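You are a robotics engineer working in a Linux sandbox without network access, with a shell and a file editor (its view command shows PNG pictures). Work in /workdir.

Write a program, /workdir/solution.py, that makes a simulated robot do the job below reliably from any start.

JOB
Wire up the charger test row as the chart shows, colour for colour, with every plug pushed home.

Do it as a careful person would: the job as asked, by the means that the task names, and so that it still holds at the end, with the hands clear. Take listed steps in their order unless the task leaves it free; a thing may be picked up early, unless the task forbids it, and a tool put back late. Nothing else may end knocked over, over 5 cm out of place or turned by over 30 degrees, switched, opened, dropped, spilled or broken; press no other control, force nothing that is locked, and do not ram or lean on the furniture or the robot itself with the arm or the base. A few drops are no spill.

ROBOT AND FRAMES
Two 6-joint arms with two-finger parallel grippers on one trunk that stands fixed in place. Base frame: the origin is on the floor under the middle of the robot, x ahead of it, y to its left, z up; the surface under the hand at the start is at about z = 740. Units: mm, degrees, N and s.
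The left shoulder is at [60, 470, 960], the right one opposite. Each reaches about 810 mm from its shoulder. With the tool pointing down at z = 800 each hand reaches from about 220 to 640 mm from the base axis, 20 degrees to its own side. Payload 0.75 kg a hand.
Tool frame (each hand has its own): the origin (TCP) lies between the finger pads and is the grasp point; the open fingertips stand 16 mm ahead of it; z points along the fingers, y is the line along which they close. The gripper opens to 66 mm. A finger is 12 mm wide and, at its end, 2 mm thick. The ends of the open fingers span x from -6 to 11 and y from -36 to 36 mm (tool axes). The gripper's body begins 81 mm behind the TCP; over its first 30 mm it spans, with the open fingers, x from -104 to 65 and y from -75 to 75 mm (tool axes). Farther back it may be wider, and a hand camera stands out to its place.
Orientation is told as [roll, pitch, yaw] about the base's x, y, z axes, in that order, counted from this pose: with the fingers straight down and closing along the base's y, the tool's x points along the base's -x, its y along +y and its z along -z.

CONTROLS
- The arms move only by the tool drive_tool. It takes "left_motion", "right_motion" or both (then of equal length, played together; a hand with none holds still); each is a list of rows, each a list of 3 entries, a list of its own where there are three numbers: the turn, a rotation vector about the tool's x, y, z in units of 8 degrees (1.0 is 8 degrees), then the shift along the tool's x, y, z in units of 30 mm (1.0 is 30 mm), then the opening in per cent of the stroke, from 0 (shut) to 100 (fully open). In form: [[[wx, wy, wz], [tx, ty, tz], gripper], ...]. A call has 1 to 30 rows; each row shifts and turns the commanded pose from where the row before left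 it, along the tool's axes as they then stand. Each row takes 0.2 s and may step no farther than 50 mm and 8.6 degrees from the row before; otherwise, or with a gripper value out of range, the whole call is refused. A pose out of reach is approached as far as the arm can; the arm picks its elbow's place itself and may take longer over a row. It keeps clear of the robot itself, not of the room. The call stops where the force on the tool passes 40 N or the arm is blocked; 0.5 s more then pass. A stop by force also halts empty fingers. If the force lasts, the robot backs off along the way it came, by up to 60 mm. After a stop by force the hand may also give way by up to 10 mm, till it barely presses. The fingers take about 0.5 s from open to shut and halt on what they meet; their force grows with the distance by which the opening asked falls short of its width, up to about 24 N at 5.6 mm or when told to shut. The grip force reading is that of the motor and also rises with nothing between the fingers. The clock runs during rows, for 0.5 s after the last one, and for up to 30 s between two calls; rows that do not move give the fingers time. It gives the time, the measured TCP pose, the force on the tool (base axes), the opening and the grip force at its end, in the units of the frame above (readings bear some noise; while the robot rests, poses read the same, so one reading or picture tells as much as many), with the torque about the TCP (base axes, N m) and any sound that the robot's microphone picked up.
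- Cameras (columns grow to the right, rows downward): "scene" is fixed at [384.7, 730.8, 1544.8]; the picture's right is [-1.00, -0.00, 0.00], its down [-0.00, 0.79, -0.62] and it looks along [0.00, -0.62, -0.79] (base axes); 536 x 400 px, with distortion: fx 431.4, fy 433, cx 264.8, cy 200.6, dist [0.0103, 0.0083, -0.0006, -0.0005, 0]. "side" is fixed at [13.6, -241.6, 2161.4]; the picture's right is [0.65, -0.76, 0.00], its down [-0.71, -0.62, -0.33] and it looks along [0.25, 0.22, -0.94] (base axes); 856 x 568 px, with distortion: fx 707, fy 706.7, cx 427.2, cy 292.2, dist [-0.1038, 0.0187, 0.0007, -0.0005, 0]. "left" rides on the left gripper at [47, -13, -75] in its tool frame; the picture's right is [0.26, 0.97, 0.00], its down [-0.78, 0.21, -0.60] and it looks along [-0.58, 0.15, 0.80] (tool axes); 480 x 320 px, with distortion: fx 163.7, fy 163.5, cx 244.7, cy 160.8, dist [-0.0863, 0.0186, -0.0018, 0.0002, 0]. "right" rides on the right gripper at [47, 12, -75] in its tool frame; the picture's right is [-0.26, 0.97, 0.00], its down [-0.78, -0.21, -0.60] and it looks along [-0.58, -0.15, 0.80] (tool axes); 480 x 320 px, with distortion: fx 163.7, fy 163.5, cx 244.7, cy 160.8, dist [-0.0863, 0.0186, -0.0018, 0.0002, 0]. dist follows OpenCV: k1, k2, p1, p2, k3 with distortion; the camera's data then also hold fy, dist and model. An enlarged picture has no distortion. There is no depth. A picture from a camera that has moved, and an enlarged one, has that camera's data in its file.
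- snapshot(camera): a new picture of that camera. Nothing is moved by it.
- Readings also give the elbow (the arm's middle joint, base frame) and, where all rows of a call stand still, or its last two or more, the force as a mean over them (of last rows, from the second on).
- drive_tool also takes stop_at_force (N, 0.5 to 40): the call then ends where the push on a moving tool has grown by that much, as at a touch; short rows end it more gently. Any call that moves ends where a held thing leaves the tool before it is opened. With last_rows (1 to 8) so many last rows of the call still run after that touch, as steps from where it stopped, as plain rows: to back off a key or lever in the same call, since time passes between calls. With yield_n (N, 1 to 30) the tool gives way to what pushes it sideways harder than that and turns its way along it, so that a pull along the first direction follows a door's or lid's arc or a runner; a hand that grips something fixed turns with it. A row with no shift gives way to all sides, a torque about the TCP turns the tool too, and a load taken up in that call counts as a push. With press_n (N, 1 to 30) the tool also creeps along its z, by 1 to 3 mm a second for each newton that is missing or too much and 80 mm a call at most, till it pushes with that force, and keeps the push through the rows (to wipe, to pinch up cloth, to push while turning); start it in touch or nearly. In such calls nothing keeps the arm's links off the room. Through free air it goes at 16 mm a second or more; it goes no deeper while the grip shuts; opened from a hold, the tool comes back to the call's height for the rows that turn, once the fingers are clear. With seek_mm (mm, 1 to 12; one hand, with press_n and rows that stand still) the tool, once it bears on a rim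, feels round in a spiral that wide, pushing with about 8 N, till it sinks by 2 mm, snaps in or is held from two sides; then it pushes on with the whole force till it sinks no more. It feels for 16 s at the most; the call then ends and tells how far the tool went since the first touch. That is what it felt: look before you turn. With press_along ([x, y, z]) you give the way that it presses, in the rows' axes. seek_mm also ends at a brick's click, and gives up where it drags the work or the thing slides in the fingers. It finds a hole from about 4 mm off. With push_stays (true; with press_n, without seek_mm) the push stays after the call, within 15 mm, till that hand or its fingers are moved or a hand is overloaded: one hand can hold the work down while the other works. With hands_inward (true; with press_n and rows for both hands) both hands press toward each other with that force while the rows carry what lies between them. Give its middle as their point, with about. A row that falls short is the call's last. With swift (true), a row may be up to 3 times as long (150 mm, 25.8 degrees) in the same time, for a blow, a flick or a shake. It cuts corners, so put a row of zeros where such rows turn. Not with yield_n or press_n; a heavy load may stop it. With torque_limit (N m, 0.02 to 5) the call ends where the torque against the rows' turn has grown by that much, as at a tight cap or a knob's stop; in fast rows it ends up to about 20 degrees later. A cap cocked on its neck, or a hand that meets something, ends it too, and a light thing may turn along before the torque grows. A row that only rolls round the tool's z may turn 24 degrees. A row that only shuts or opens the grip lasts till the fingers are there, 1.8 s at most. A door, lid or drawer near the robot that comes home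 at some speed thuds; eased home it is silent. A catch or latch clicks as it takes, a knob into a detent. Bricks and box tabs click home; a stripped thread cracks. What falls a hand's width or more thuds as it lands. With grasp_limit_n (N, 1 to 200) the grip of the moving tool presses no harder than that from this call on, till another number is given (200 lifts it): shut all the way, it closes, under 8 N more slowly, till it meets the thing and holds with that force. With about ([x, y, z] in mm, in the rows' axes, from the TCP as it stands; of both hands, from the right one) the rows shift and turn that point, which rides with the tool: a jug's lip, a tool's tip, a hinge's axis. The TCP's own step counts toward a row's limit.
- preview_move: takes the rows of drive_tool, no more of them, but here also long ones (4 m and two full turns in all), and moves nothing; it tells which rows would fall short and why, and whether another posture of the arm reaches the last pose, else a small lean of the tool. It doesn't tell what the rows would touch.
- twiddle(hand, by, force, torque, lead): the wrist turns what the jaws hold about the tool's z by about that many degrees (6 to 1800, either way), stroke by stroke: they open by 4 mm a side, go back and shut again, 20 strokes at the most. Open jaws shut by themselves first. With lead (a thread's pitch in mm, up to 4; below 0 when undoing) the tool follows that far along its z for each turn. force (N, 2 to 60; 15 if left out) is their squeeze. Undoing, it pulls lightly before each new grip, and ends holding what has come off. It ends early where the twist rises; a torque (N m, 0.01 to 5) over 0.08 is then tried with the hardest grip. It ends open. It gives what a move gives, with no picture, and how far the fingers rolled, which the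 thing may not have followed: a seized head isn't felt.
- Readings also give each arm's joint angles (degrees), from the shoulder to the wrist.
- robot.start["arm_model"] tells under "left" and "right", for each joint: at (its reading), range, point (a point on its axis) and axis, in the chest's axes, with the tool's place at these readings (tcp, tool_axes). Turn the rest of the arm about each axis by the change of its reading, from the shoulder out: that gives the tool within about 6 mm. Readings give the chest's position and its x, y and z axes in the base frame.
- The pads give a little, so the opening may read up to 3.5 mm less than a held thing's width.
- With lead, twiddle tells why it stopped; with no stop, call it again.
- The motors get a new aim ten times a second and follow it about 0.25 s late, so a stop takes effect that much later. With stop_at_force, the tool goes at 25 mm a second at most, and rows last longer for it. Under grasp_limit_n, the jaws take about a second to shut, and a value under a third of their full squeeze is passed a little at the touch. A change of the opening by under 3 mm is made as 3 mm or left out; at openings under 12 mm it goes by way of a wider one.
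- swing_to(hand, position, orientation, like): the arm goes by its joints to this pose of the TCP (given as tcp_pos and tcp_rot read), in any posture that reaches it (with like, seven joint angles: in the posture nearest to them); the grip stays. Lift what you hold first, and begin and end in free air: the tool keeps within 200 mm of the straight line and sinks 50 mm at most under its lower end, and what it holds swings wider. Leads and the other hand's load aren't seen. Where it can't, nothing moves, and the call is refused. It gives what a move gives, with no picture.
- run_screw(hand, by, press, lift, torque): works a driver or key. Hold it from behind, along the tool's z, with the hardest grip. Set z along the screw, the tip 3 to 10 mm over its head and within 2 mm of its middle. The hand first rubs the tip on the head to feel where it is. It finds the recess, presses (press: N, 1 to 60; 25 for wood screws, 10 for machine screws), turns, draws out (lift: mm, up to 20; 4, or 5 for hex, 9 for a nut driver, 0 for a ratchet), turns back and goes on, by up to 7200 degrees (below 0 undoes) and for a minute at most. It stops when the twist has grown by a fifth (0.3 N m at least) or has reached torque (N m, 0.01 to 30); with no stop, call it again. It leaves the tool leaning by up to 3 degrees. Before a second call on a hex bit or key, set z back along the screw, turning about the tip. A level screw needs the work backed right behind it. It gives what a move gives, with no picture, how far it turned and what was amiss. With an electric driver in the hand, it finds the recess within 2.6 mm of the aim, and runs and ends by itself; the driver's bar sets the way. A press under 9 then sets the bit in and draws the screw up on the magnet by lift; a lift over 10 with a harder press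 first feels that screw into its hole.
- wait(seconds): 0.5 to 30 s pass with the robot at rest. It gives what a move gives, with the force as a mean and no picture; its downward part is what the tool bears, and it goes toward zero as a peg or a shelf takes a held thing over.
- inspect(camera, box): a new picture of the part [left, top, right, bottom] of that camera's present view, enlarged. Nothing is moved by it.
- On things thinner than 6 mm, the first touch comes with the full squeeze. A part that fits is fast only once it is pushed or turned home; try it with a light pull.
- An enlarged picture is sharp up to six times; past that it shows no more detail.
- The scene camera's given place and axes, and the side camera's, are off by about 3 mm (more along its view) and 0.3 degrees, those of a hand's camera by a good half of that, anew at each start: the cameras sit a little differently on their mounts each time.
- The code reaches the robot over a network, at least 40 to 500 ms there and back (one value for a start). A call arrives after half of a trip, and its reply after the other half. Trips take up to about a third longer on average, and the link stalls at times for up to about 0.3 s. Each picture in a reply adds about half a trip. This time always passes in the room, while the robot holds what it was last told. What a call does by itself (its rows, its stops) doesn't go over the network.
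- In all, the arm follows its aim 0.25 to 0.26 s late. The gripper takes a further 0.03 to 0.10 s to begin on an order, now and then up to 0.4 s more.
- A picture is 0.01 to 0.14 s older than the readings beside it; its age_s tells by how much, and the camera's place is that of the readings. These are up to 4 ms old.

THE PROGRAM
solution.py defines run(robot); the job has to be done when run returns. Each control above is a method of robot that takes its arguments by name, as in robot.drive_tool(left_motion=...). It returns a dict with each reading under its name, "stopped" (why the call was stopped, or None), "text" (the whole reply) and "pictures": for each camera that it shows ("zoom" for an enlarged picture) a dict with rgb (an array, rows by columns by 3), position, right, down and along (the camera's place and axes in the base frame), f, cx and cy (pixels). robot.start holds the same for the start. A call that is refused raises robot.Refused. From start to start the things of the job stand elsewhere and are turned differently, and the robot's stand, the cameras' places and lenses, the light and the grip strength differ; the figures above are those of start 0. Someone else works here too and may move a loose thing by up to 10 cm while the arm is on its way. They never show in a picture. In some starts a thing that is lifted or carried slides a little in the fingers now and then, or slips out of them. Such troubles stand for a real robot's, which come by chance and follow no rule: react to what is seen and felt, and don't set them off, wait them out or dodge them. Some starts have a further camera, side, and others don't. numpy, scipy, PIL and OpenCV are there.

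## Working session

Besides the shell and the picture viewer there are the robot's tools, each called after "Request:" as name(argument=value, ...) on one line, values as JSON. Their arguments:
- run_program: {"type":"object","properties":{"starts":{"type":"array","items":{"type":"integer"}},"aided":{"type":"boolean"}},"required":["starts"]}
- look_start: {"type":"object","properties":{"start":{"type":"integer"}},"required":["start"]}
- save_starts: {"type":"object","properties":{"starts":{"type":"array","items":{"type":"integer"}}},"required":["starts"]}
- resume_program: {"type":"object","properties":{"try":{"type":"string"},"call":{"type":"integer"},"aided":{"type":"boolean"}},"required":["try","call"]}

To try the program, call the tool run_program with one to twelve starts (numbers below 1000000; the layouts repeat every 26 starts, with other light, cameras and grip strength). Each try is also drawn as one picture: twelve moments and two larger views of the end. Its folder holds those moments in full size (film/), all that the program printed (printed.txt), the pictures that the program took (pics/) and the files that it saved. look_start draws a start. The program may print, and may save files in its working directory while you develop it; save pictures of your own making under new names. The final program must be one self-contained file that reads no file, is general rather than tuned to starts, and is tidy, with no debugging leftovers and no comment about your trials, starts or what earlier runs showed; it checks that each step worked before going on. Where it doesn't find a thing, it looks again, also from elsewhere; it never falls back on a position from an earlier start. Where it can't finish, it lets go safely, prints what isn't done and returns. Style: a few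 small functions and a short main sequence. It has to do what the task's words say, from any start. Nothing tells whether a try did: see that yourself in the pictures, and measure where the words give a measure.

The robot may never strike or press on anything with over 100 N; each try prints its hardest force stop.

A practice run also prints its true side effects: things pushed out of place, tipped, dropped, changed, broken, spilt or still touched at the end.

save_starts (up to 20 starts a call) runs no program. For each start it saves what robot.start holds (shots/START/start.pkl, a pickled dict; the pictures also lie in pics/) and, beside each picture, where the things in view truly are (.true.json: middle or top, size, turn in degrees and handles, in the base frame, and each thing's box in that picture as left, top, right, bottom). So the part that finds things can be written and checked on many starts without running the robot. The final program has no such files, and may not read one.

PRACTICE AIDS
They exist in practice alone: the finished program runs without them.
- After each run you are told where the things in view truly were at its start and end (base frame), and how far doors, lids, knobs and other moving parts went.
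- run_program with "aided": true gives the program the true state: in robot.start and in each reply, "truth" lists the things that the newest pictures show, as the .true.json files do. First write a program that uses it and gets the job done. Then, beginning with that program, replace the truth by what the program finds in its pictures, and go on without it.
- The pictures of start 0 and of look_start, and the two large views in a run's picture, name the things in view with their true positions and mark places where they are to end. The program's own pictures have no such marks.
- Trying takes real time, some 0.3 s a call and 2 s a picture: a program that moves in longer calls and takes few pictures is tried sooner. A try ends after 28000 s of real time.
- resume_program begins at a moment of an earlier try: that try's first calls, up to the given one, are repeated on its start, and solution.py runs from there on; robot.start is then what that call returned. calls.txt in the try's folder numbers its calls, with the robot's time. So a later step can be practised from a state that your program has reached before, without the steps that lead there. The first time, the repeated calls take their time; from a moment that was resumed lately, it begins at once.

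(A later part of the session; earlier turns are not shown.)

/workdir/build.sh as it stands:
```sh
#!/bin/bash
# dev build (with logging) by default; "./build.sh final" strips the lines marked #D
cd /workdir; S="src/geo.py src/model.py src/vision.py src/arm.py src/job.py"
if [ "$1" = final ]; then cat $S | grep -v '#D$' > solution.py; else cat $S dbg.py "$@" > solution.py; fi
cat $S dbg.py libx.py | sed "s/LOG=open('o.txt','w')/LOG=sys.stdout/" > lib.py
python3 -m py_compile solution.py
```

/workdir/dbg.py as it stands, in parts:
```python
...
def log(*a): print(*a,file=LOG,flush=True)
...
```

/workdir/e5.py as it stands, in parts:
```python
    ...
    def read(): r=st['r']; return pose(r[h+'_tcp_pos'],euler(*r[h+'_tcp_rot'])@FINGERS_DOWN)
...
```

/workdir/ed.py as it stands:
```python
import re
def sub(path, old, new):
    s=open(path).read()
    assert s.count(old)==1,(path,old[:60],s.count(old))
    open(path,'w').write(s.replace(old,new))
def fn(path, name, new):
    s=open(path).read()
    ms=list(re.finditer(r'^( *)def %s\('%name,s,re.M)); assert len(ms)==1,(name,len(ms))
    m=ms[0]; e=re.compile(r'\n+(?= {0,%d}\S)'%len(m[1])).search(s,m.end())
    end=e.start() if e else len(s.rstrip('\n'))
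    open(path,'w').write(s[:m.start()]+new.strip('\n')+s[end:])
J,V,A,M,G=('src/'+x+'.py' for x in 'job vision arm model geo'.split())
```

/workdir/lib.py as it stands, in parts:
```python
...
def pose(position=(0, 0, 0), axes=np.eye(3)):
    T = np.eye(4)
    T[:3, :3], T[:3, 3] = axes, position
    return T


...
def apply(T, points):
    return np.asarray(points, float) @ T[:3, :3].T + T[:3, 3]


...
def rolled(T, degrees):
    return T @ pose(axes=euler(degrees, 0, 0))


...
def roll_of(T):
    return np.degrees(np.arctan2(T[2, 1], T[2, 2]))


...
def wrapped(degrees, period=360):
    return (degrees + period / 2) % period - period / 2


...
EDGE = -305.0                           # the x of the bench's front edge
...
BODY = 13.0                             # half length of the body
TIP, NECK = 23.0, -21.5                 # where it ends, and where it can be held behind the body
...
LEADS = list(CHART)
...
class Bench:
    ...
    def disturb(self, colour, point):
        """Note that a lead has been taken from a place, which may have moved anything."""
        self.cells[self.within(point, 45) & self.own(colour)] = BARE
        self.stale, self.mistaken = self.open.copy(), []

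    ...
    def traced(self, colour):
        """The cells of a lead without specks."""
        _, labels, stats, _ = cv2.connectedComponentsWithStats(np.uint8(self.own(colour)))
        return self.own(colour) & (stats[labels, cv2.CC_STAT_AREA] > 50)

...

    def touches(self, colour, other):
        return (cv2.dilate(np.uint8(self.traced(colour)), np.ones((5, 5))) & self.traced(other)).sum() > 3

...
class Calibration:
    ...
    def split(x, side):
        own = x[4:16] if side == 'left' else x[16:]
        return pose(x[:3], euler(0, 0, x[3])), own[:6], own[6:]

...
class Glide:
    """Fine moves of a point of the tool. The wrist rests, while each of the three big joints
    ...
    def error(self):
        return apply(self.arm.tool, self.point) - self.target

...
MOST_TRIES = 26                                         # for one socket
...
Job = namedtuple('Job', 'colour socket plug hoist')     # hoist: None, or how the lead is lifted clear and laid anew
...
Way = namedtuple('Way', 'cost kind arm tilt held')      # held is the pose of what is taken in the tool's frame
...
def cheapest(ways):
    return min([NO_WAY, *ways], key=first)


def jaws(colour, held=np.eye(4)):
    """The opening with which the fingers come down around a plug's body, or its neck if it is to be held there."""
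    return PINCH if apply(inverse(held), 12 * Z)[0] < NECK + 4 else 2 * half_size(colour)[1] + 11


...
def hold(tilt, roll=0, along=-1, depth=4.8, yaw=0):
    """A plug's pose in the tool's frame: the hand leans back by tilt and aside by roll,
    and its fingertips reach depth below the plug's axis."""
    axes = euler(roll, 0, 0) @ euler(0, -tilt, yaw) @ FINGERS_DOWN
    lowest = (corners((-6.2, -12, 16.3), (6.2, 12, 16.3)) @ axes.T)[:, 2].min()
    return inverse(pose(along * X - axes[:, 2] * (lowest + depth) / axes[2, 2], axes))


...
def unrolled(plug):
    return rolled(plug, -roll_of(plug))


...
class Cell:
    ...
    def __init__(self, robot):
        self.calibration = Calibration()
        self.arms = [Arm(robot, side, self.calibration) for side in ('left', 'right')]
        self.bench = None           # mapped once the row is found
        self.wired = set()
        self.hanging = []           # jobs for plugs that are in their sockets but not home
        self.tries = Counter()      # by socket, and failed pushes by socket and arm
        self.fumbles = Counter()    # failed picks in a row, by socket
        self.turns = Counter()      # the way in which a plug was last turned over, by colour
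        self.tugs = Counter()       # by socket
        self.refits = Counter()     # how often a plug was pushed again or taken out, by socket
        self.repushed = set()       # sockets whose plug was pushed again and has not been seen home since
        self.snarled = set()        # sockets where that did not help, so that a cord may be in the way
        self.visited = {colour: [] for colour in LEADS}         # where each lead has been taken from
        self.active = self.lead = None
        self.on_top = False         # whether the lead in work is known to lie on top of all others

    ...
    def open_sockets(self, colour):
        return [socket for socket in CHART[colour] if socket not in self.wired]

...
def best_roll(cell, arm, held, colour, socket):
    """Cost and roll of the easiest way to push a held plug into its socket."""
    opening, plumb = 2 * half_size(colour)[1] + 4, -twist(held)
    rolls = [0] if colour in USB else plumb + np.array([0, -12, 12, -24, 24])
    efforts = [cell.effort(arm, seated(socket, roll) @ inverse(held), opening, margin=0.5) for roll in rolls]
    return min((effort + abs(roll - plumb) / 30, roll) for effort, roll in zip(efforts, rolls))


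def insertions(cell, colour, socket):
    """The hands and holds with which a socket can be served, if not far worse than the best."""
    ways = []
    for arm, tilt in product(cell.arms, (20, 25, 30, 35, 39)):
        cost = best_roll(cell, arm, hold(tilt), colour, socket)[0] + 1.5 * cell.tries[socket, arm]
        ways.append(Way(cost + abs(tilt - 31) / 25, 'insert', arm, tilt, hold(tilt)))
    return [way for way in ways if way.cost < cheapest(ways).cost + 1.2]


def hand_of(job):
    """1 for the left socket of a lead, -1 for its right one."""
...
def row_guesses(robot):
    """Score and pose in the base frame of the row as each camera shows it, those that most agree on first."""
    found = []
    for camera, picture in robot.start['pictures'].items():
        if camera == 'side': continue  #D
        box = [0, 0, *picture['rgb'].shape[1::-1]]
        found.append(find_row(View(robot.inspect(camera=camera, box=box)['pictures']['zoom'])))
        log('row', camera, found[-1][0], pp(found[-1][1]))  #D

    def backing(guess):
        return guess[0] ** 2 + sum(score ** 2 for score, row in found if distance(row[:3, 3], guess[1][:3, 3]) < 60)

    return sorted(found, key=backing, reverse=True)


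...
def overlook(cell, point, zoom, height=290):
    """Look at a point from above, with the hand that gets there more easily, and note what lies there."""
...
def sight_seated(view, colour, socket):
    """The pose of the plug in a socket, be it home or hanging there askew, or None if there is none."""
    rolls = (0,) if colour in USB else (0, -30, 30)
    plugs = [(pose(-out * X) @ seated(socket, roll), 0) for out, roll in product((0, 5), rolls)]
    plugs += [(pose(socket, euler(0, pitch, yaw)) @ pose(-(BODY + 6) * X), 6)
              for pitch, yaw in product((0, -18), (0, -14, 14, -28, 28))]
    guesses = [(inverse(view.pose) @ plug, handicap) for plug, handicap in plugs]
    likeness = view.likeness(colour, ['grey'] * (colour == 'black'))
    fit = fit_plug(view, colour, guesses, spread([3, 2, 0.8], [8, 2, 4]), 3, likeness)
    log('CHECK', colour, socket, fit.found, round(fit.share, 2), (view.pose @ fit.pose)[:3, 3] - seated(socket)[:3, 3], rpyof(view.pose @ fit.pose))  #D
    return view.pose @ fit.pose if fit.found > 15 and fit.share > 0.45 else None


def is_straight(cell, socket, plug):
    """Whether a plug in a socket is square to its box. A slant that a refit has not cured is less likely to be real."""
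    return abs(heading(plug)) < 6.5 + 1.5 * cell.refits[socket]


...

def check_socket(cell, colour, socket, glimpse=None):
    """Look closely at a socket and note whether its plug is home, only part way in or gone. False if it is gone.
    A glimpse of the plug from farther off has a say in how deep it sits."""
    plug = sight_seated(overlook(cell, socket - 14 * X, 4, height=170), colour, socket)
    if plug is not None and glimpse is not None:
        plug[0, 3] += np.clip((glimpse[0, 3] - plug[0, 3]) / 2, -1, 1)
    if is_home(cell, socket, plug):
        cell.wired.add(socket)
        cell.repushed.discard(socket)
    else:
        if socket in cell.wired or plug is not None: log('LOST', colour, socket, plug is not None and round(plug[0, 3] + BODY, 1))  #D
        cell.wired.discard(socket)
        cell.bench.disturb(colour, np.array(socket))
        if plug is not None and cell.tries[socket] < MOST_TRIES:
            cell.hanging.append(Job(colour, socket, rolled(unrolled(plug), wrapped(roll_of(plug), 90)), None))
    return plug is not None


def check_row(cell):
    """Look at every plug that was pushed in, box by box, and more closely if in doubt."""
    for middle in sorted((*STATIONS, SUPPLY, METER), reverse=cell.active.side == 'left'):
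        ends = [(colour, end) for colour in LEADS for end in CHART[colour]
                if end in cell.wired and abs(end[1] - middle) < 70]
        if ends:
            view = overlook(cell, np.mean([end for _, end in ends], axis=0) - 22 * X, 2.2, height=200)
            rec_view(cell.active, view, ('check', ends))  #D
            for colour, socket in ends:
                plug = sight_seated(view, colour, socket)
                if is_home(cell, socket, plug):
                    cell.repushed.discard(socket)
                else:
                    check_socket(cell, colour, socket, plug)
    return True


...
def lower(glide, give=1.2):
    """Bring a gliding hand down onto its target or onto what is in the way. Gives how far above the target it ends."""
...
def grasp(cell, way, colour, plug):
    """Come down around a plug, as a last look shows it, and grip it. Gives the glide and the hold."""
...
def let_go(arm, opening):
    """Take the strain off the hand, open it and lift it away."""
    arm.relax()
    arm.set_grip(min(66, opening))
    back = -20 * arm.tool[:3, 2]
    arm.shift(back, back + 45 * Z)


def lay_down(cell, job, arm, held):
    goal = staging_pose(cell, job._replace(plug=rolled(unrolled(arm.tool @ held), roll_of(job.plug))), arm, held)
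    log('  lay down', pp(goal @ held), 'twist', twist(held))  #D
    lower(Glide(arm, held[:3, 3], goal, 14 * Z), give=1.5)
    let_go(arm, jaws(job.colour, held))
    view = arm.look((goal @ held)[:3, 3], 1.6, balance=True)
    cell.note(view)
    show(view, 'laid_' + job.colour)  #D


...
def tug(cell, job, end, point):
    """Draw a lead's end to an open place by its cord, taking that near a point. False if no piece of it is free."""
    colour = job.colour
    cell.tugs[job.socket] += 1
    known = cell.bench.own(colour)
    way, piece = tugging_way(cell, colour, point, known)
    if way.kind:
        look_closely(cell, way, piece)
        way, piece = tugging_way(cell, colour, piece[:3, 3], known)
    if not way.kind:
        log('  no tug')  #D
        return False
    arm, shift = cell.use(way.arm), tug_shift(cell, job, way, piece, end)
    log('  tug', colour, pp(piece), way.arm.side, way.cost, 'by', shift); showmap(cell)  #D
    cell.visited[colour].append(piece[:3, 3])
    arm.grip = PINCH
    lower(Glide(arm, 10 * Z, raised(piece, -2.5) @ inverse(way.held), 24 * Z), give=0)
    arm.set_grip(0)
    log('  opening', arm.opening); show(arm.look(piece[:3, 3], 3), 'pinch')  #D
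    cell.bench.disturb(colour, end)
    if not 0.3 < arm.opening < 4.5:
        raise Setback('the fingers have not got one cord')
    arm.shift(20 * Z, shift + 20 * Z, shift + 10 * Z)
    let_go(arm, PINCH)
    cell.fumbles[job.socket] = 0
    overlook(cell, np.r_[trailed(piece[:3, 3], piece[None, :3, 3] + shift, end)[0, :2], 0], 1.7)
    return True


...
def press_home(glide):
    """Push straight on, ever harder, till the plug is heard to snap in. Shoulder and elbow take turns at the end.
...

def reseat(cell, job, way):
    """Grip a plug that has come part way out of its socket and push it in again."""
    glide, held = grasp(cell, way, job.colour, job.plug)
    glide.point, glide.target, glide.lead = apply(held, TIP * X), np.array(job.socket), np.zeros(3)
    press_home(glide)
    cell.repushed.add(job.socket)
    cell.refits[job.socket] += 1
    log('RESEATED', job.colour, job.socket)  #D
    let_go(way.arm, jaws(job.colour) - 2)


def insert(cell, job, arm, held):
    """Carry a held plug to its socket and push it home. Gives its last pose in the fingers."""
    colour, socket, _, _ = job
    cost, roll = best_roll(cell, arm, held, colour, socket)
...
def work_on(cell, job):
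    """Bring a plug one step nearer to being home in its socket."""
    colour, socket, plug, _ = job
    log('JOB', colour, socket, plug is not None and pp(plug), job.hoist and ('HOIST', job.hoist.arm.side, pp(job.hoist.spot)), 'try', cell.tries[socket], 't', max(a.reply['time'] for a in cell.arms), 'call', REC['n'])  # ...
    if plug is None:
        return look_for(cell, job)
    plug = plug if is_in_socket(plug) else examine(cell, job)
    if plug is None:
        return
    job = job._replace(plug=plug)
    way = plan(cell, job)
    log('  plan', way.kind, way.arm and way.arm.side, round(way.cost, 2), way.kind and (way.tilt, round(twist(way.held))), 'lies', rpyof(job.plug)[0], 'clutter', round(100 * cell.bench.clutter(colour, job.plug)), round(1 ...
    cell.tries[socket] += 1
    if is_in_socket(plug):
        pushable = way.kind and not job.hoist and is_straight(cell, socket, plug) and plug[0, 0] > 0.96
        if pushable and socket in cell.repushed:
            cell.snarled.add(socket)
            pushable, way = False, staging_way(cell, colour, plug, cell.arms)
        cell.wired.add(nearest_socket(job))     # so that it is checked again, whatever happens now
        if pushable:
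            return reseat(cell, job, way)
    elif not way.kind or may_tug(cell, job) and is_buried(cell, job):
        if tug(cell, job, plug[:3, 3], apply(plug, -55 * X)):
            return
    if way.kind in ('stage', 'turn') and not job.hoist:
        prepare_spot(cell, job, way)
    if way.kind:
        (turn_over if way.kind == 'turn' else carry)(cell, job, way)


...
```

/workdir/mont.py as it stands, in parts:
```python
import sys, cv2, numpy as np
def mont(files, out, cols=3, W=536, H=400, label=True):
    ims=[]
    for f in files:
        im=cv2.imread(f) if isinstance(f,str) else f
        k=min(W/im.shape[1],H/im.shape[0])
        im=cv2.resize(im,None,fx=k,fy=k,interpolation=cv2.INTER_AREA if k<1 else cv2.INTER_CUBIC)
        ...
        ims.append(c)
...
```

```bash
cd /workdir && cat > r1.py <<'E'
import glob,re,sys
# offsets of the tip at the first push of each reseat
for f in sorted(glob.glob('runs/0[34]*/o.txt')):
    L=open(f).read().split('\n')
    for i,l in enumerate(L):
        if l.startswith('RESEATED'):
            j=i
            while not L[j].startswith('JOB'): j-=1
            ps=[x for x in L[j:i] if x.startswith('    p ')]
            sg=[x for x in L[j:i] if 'sight' in x]
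            nxt=[x for x in L[i:] if x.startswith('CHECK '+' '.join(l.split()[1:]))][:1]
            hs=[x.split()[1] for x in L[j:i] if 'HEARD' in x]
            e=lambda x: re.findall(r'\[[^\]]*\]',x)[1]
            print(f[5:-6],l.split()[1],l.split()[3],len(ps),ps and e(ps[0]),ps and e(ps[-1]),hs,nxt and nxt[0].split(')')[1][:34])
E
python3 r1.py | tail -70 | sed 's/  */ /g' | cut -c1-170
```

```text
036_start51 white -179.5, 8 [ 9.47 -1.16 0.35] [10.25 -0.32 0.04] [] 57 1.0 [-1.16 -0.09 -1.21] [ 1.1 
036_start72 green 139.5, 5 [11.94 1.74 -1.17] [12.46 1.89 -1.31] [] 50 0.96 [ 0.23 1.5 -0.64] [-7. 
037_start42 yellow 179.5, 4 [11.51 2.33 -0.93] [11.71 1.86 -0.32] [] 48 0.94 [-0.48 0.3 -0.1 ] [1.6 
037_start43 black 99.5, 3 [8.62 1.23 0.39] [13.78 0.91 0.41] ['snap'] 44 0.88 [ 0.12 0.56 -0.12] [ 3.1
037_start45 yellow 179.5, 4 [11.78 1.79 -1.77] [12.53 1.94 -2.62] [] 51 1.0 [ 0.03 0.72 -0.43] [1. 1
037_start51 orange -219.5, 5 [11.55 0.16 -1.09] [12.81 1.03 -2.09] [] 55 0.96 [-0.01 -1.39 -1.12] [-1.2
037_start51 white -27.0, 7 [9.82 0.7 0.44] [10.3 2.94 0.27] [] 49 0.92 [-1.09 0.88 -0.59] [-0.3
037_start51 black -99.5, 5 [10.57 -0.61 -2.81] [12.45 0.98 -3.15] [] 42 0.78 [-1.94 -0.57 1.37] [4.7 
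037_start82 black 99.5, 2 [12.08 2.53 -0.89] [12.29 2.56 -0.79] [] 51 1.0 [ 0.25 0.04 -0.54] [-3.4 
037_start87 yellow 179.5, 4 [11.46 2.74 -1.03] [12.04 2.45 -1.23] [] 53 1.0 [-0.36 0.47 -0.19] [ 1.1 
037_start88 red 346.0, 2 [10.95 0.55 1.64] [11.56 0.76 1.57] [] 51 0.96 [-0.48 0.22 0.94] [-8. 
039_start51 green 139.5, 4 [11.61 2.22 -2.19] [12.53 2.76 -2.96] [] 46 0.9 [ 0.08 0.69 -0.01] [-4.4 
039_start89 green -292.0, 8 [10.09 0.69 0.63] [12.49 0.4 1.06] [] 53 0.96 [-0.37 0.83 0.58] [-5.3
039_start90 white -27.0, 5 [11.22 1.07 -2.66] [13.13 2.19 -6. ] [] 6 0.11 [-5.12 3.11 0.2 ] [-1.4 
039_start90 yellow 27.0, 3 [11.57 0.75 0.91] [13.54 1.27 1.3 ] [] 50 1.0 [ 0.11 1.05 -0. ] [ 1.4 
039_start90 black -99.5, 8 [10.82 -0.07 -1.93] [12.69 0.3 -2.28] [] 52 0.98 [-0.06 1.16 -1. ] [ 2. 
039_start90 white -27.0, 7 [10.87 0.62 -0.77] [11.12 0.77 -0.73] [] 52 0.98 [ 0.23 0.19 -0.59] [-0.1
039_start91 black 99.5, 6 [ 8.74 2.58 -0.06] [11.36 3.48 0.42] [] 46 0.92 [ 0.06 -0.29 -0.38] [1.7 
039_start92 blue 292.0, 3 [11.79 -0.16 -0.59] [15.09 -0.25 0.27] [] 55 0.98 [ 0.69 -0.33 -1.16] [-2. 
039_start93 black -99.5, 4 [12.3 -1.03 -1.9 ] [12.99 -1.28 -1.89] [] 51 0.94 [-0.08 -0.25 -0.76] [4.4 
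039_start94 green 139.5, 7 [11.11 2.21 -0.89] [13.1 2.55 -1.75] [] 47 0.92 [-0.1 -0.03 -0.08] [-4. 
039_start94 yellow 179.5, 3 [10.41 2.21 -1.08] [15.23 2.78 0.21] [] 47 0.9 [-0.22 0.25 -0.21] [2.3 0
039_start95 black 99.5, 3 [10. 1.8 -0.69] [11.19 1.62 -0.34] [] 48 0.96 [ 0.36 -0.4 -0.48] [-2.9
039_start95 white -27.0, 2 [10.6 0.74 -1.06] [10.81 0.51 -1.02] [] 51 0.96 [-0.19 0.48 -0.49] [ 2.2
039_start96 yellow 179.5, 6 [12.72 2.13 -1.97] [13.58 2.7 -2.53] [] 51 0.96 [-0.28 1.35 -0.33] [2.9 
039_start97 orange -219.5, 4 [11.16 -0.36 -1.94] [11.7 -0.05 -1.98] [] 53 0.95 [ 0.25 -1.03 -1.16] [-2. 
039_start98 orange -346.0, 3 [11.4 0.31 -0.89] [11.9 0.5 -1.05] [] 55 0.98 [ 0.41 -0.35 -0.69] [-0.7
039_start99 white -27.0, 8 [ 9.85 -0.97 -0.98] [10.98 -1.13 -0.47] [] 7 0.13 [-5.09 -0. -0. ] [-0.1 
039_start99 white -27.0, 7 [ 9.38 0.64 -0.34] [10.46 0.18 -0.93] [] 53 1.0 [-0.22 -0.5 -0.28] [1.6 1
040_start100 black 99.5, 3 [11.92 1.79 -1.16] [16.96 1.99 -0.72] [] 53 1.0 [ 0.03 0.34 -0.8 ] [-3.8 
040_start100 yellow 179.5, 10 [ 9.57 2.02 -1.47] [13.02 2.13 0.6 ] [] 51 0.96 [-0.06 1.24 -0.22] [2.3 
040_start100 yellow 27.0, 4 [ 5.66 0.76 -1.1 ] [11.6 0.87 3.25] [] 49 0.96 [-0.74 0.36 1.88] [-8.4
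040_start100 black -99.5, 5 [10.66 -0.31 -1.1 ] [11.93 -0.34 0.73] [] 48 0.96 [-0.29 1.02 -0.33] [-3.1
040_start101 orange -219.5, 8 [11.64 -0.82 -1.11] [12.44 -0.99 -0.82] [] 54 0.96 [ 0.3 -1.32 -1.08] [-1.3
040_start102 yellow 27.0, 4 [11.62 -0.28 -1.53] [13.29 -0.97 -1.72] [] 49 0.96 [-0.63 1.22 1.15] [-6.3
040_start103 white -27.0, 6 [10.4 0.5 -0.74] [11.98 1.62 -0.74] [] 50 0.94 [ 0.14 0.61 -0.35] [-1.9
040_start104 yellow 27.0, 4 [13.83 0.99 -0.32] [18.47 2.25 1.66] [] 48 0.91 [-0.44 1.57 0.65] [-4.6
040_start105 orange -219.5, 9 [10.1 -0.8 -1.33] [14.84 -1.57 -1.55] [] 54 0.96 [-0.45 0.38 -0.57] [-3.5
040_start105 black 99.5, 9 [11.67 1.8 -2.15] [15.27 2.47 -1.57] [] 7 0.13 [-0.56 -0.71 0.02] [-0.5 
040_start105 black 99.5, 5 [11.67 1.75 -1.79] [13.25 2.26 -1.82] [] 52 0.96 [ 0.1 0.43 -0.77] [-4.8
040_start106 yellow 179.5, 6 [11.26 1.64 -1.57] [12.19 0.99 -1.89] [] 52 0.98 [-0.26 0.92 -0.18] [3.5 
040_start106 yellow 27.0, 4 [11.82 0.5 -1.67] [14.45 -0.52 -2.9 ] [] 45 0.88 [-0.59 0.24 1.67] [-8.2
040_start107 green 139.5, 9 [12.38 2.17 -1.43] [13.89 2.8 -1.7 ] [] 52 1.0 [ 0.42 1.47 -0.71] [-1.1 
040_start108 white -179.5, 4 [ 8.12 -1.22 -0.74] [15.62 -2.05 -0.6 ] ['snap'] 48 0.86 [ 0.02 -0.74 -0.29] [-1.9
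040_start108 black 99.5, 5 [10.59 2.12 -1.26] [13.65 2.27 -0.94] [] 49 0.96 [ 0.05 -0.15 -0.35] [-4.4
040_start108 black -99.5, 3 [12.74 -1.49 -2.39] [13.03 -1.44 -2.62] [] 52 0.98 [-0.09 0.13 -0.64] [ 4.8
040_start109 red 346.0, 4 [12.11 0.17 -0.02] [14.92 0.14 0.69] [] 51 0.96 [-0.36 0.1 0.34] [-6.5
040_start110 green -292.0, 4 [11.7 0.37 -0.77] [14.43 0.5 -0.8 ] [] 53 1.0 [-0.19 0.53 0.23] [-5.5 
040_start95 white -27.0, 6 [10.29 0.31 -0.42] [10.83 1.56 -1.14] [] 51 0.96 [-0.15 0.32 -0.4 ] [ 2.4
041_start106 green -292.0, 9 [9.92 1.02 1.19] [13.97 1.28 1.89] [] 47 0.89 [0.2 1.19 0.53] [ 5. -0
041_start111 red 346.0, 1 [12.19 0.57 -0.63] [12.19 0.57 -0.63] [] 53 0.96 [-0.33 -0.12 0.3 ] [-6.5
041_start111 white -27.0, 3 [10.24 -0.31 -0.54] [11.69 -0.8 -0.9 ] [] 51 0.96 [ 0.01 -0.25 -0.05] [ 1.9
041_start111 blue -139.5, 1 [11.45 -0.15 -0.48] [11.45 -0.15 -0.48] ['snap'] 54 0.96 [ 0.35 -0.14 -1.17] [ 2.3
041_start112 green 139.5, 10 [11.53 1.9 -1.35] [12.24 2. -2. ] [] 50 0.98 [ 0.39 0.54 -0.71] [-5.1
041_start113 red 346.0, 3 [12.07 0.64 0.45] [12.34 0.63 0.35] [] 50 0.94 [-0.28 -0.16 2.11] [-7.7
041_start113 black -99.5, 5 [11.45 -0.56 -1.76] [11.95 -0.46 -2.07] [] 51 1.0 [-0.07 0.42 -0.55] [ 2.9 
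041_start114 white -27.0, 1 [10.13 0.11 -1.2 ] [10.13 0.11 -1.2 ] ['snap'] 49 0.91 [ 0.41 -0.04 0.06] [ 0.3
041_start114 red 219.5, 5 [11.87 2.23 -8.91] [13.46 2.02 -9.44] [] 46 0.82 [-2.65 -2.15 -0.51] [24.5
041_start114 red 346.0, 5 [11.44 1.2 -0.14] [12.32 1.79 -0.59] [] 46 0.87 [-0.45 -1.07 1.93] [-6.7
041_start115 yellow 27.0, 8 [11.52 0.47 -2.06] [12.71 -0.64 -1.83] [] 43 0.83 [ 0.07 0.22 -0.46] [-2.5
041_start115 blue -139.5, 8 [12.69 -1.92 -1.58] [16.09 -1.87 -1.71] [] 56 1.0 [ 0.22 -0.02 -0.98] [ 2.8 
041_start116 green -292.0, 7 [11.24 0.42 -1.14] [11.69 0.02 -1.4 ] [] 52 0.98 [-0.12 0.73 0.02] [-4.8
041_start117 red 346.0, 3 [10.96 0.65 0.18] [11.8 1.1 0.64] [] 51 0.96 [-0.33 -0.17 2.33] [-7.9
041_start117 black 99.5, 5 [12.19 2.21 -1.23] [12.55 1.71 -1.45] [] 50 0.98 [ 0.4 0.33 -0.65] [-2.4
041_start118 green 139.5, 3 [12.76 1.58 -1.56] [14.01 1.41 -1.61] [] 49 0.96 [ 0.18 0.81 -0.14] [-3.8
041_start119 yellow 27.0, 9 [11.69 1.23 -0.87] [12.67 0.56 -2.23] [] 53 0.98 [-0.12 1. 0.31] [-4.2
041_start119 orange -219.5, 10 [11.3 -0.89 -0.51] [17.12 -0.92 2.37] [] 55 0.98 [ 0.41 -1.54 -1.28] [-0.5
041_start120 white -179.5, 3 [10.54 -0.07 -1.02] [16.42 0.63 -0.43] [] 49 0.88 [-0.09 -0.22 -0.67] [ 1.5
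041_start120 green 139.5, 4 [11.25 2.21 -1.36] [11.87 2.25 -2.41] [] 46 0.9 [ 0.34 0.08 -0.37] [-2.1 
041_start121 yellow 27.0, 4 [13.07 0.28 -1.05] [13.43 -0.25 -1.44] [] 46 0.92 [-1.64 0.7 2.79] [-9. 
```

```bash
cd /workdir && cat > r2.py <<'E'
import glob,re,sys
from collections import Counter
C=Counter()
for f in sorted(glob.glob('runs/03[6-9]*/o.txt')+glob.glob('runs/04*/o.txt')):
    L=[l for l in open(f).read().split('\n') if l.startswith(('CHECK','LOST'))]
    last={}
    for i,l in enumerate(L):
        if l.startswith('CHECK'):
            key=l.split(')')[0][6:]; t=l.split(')')[1].split(); last[key]=(float(t[1]),l)
    for k,(s,l) in last.items():
        C[round(s,1)]+=1
        if 0.45<s<0.74: print(f[5:-6],re.sub(' +',' ',l[6:]))
print(sorted(C.items()))
E
python3 r2.py
```

```text
037_start87 white (0.0, -27.0, 68.0) 32 0.6 [-0.59 -0.11 0.43] [2.4 0.2 2. ]
037_start88 red (0.0, 219.5, 33.9) 36 0.68 [-0.39 1.19 0.15] [ 7.5 1.8 -0.8]
041_start114 red (0.0, 219.5, 33.9) 36 0.64 [-0.18 0.46 -1.29] [-0.6 0.1 2.4]
[(0.0, 5), (0.1, 1), (0.6, 2), (0.7, 3), (0.8, 56), (0.9, 277), (1.0, 487)]
```

```bash
cd /workdir && grep -n -A1 "tug yellow" runs/041_start114/o.txt | cut -c1-150; cd runs/041_start114; ls *map.png; python3 ../../mont.py /workdir/m.png 1 808 282 $(ls *map.png | sed -n '1p;3,5p')
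```

```text
889:  tug yellow [-197.2 -162.8    2.2] [ 0.  0. 72.] right 1.146035615234991 by [-15.53 -57.96   0.  ]
890-    [d220] map {'red': 0, 'yellow': 2, 'green': 2, 'black': 0, 'blue': 2, 'white': 0, 'orange': 0}
--
933:  tug yellow [-210.8 -209.2    2.2] [ 0.  0. 66.] right 1.724695591131846 by [ 15.53 -57.96   0.  ]
934-    [d237] map {'red': 0, 'yellow': 1, 'green': 2, 'black': 0, 'blue': 2, 'white': 0, 'orange': 1}
--
974:  tug yellow [-206.2 -306.8    2.2] [ 0.  0. 78.] right 2.4971981684366864 by [-15.53 -57.96   0.  ]
975-    [d252] map {'red': 0, 'yellow': 1, 'green': 2, 'black': 0, 'blue': 2, 'white': 0, 'orange': 0}
d015_map.png
d193_map.png
d220_map.png
d237_map.png
d252_map.png
d622_map.png
```

View /workdir/m.png

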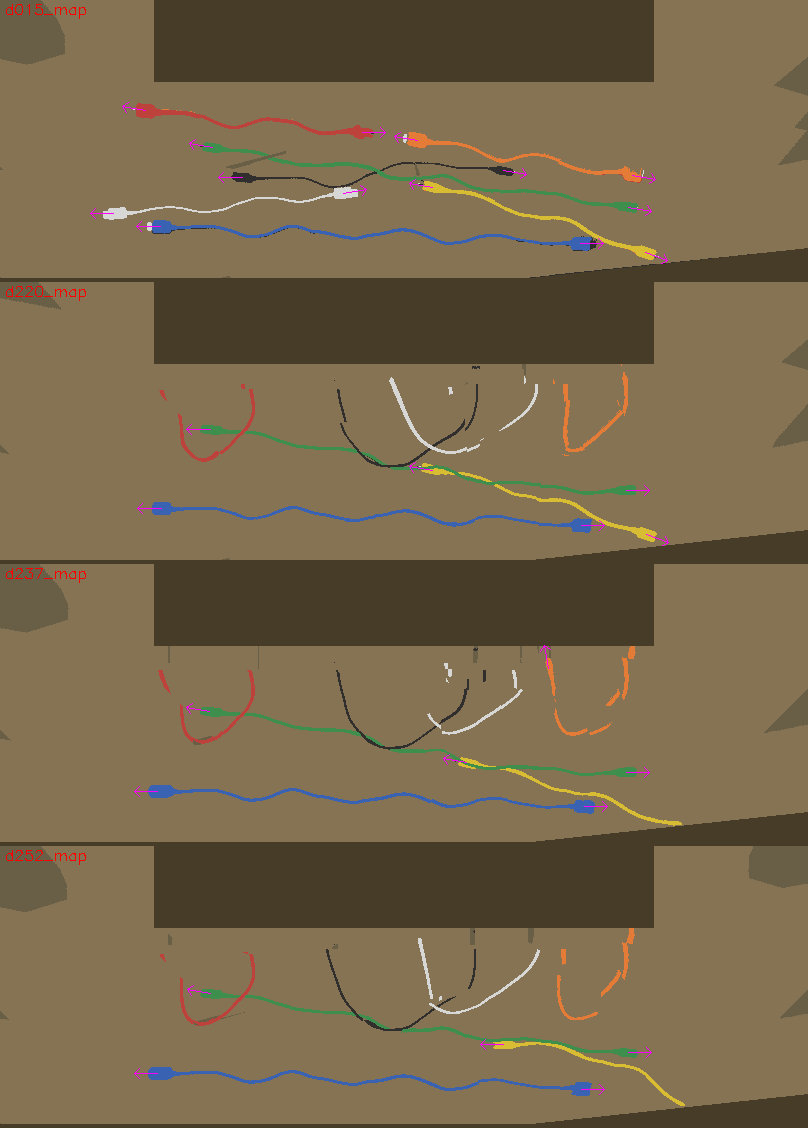

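```bash
cd /workdir && cp -r src old/src_041 && cat > e1.py <<'E'
from ed import *
fn(J,'insertions','''
def insertions(cell, colour, socket):
    """The hands and holds with which a socket can be served, if not far worse than the best.
    The longer a plug resists, the more of them will do."""
    ways = []
    for arm, tilt in product(cell.arms, (20, 25, 30, 35, 39)):
        cost = best_roll(cell, arm, hold(tilt), colour, socket)[0] + 1.5 * cell.tries[socket, arm]
        ways.append(Way(cost + abs(tilt - 31) / 25, 'insert', arm, tilt, hold(tilt)))
    return [way for way in ways if way.cost < cheapest(ways).cost + max(1.2, cell.tries[socket] / 2)]
''')
sub(J,"        self.visited = {colour: [] for colour in LEADS}         # where each lead has been taken from",
      "        self.visited = {colour: [] for colour in LEADS}         # where each lead has been taken from or laid")
sub(J,"""    lower(Glide(arm, held[:3, 3], goal, 14 * Z), give=1.5)
    let_go(arm, jaws(job.colour, held))
""","""    cell.visited[job.colour].append((goal @ held)[:3, 3])
    lower(Glide(arm, held[:3, 3], goal, 14 * Z), give=1.5)
    let_go(arm, jaws(job.colour, held))
""")
sub(V,'''    def touches(self, colour, other):''','''    def outermost(self, colour):
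        """The point of a lead that is most at risk of going over the edge or under the stand, or None."""
        points = self.POINTS[self.traced(colour) & (self.brink | (self.POINTS[..., 0] < EDGE + 50))]
        return min(points, key=first, default=None)

    def touches(self, colour, other):''')
sub(J,'''    """Draw a lead's end to an open place by its cord, taking that near a point. False if no piece of it is free."""
    colour = job.colour
    cell.tugs[job.socket] += 1
''','''    """Draw a lead's end to an open place by its cord, taking that near a point. False if no piece of it is free.
    A loose lead near the edge is drawn inland first, since a tug elsewhere might push it off the bench."""
    colour, outermost = job.colour, cell.bench.outermost(job.colour)
    if outermost is not None and len(cell.open_sockets(colour)) == 2:
        end = point = outermost
        log('  INLAND', end)  #D
    cell.tugs[job.socket] += 1
''')
sub(J,'''    """The pose of the plug in a socket, be it home or hanging there askew, or None if there is none."""''',
      '''    """The fit of the plug in a socket, be it home or hanging there askew, or None if there is none."""''')
sub(J,"    return view.pose @ fit.pose if fit.found > 15 and fit.share > 0.45 else None",
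      "    return fit._replace(pose=view.pose @ fit.pose) if fit.found > 15 and fit.share > 0.45 else None")
fn(J,'is_home','''
def is_home(cell, socket, fit):
    """Whether a plug plainly sits against its box. A flaw that a firm push has not cured is less likely to be real."""
    refits = min(cell.refits[socket], 3)
    plain = fit is not None and fit.share > 0.75 - 0.08 * refits
    return plain and apply(fit.pose, BODY * X)[0] > -0.9 - 0.4 * refits and is_straight(cell, socket, fit.pose)
''')
fn(J,'check_socket','''
def check_socket(cell, colour, socket, glimpse=None):
    """Look closely at a socket and note whether its plug is home, only part way in or gone. False if it is gone.
    A glimpse of the plug from farther off has a say in how deep it sits."""
    fit = sight_seated(overlook(cell, socket - 14 * X, 4, height=170), colour, socket)
    if fit and glimpse:
        fit.pose[0, 3] += np.clip((glimpse.pose[0, 3] - fit.pose[0, 3]) / 2, -1, 1)
    if is_home(cell, socket, fit):
        cell.wired.add(socket)
        cell.repushed.discard(socket)
    else:
        if socket in cell.wired or fit: log('LOST', colour, socket, fit and round(fit.pose[0, 3] + BODY, 1))  #D
        cell.wired.discard(socket)
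        cell.bench.disturb(colour, np.array(socket))
        if fit and cell.tries[socket] < MOST_TRIES:
            cell.hanging.append(Job(colour, socket, rolled(unrolled(fit.pose), wrapped(roll_of(fit.pose), 90)), None))
    return fit is not None
''')
sub(J,'''                plug = sight_seated(view, colour, socket)
                if is_home(cell, socket, plug):
                    cell.repushed.discard(socket)
                else:
                    check_socket(cell, colour, socket, plug)
''','''                fit = sight_seated(view, colour, socket)
                if is_home(cell, socket, fit):
                    cell.repushed.discard(socket)
                else:
                    check_socket(cell, colour, socket, fit)
''')
fn(J,'reseat','''
def reseat(cell, job, way):
    """Grip a plug that has come part way out of its socket and push it in again. False if its tip is beside that."""
    glide, held = grasp(cell, way, job.colour, job.plug)
    glide.point, glide.target, glide.lead = apply(held, TIP * X), np.array(job.socket), np.zeros(3)
    inside = np.linalg.norm(glide.error[1:]) < 5.5
    if inside:
        press_home(glide)
        cell.repushed.add(job.socket)
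        cell.refits[job.socket] += 1
    log('RESEATED' if inside else 'RESEATED BESIDE', job.colour, job.socket)  #D
    let_go(way.arm, jaws(job.colour) - 2)
    return inside
''')
sub(J,'''        if pushable:
            return reseat(cell, job, way)
''','''        if pushable and reseat(cell, job, way):
            return
''')
sub(J,"        if camera == 'side': continue  #D\n","")
E
python3 e1.py && ./build.sh && grep -n "is_home\|sight_seated" src/*.py dbg.py libx.py | cut -c1-140; cat force_snarl.py | head -20
```

```text
src/job.py:665:def sight_seated(view, colour, socket):
src/job.py:683:def is_home(cell, socket, fit):
src/job.py:693:    fit = sight_seated(overlook(cell, socket - 14 * X, 4, height=170), colour, socket)
src/job.py:696:    if is_home(cell, socket, fit):
src/job.py:717:                fit = sight_seated(view, colour, socket)
src/job.py:718:                if is_home(cell, socket, fit):


_home, _run, FORCE = is_home, run, {}
def is_home(cell, socket, plug):
    if socket == FORCE.get('socket') and plug is not None:
        if cell.refits[socket] >= 2: FORCE.clear()
        elif len(cell.wired) + len(cell.hanging) >= 13: log('FORCED', socket); return False
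    return _home(cell, socket, plug)
def run(robot):
    ends = [end for colour in LEADS for end in CHART[colour] if end[1] in (-139.5, -179.5, -219.5, 346, 27, -292, 139.5)]
    FORCE['socket'] = ends[int(abs(sum(robot.start['left_tcp_pos']) + sum(robot.start['right_tcp_pos'])) * 10) % 7]
    return _run(robot)
```

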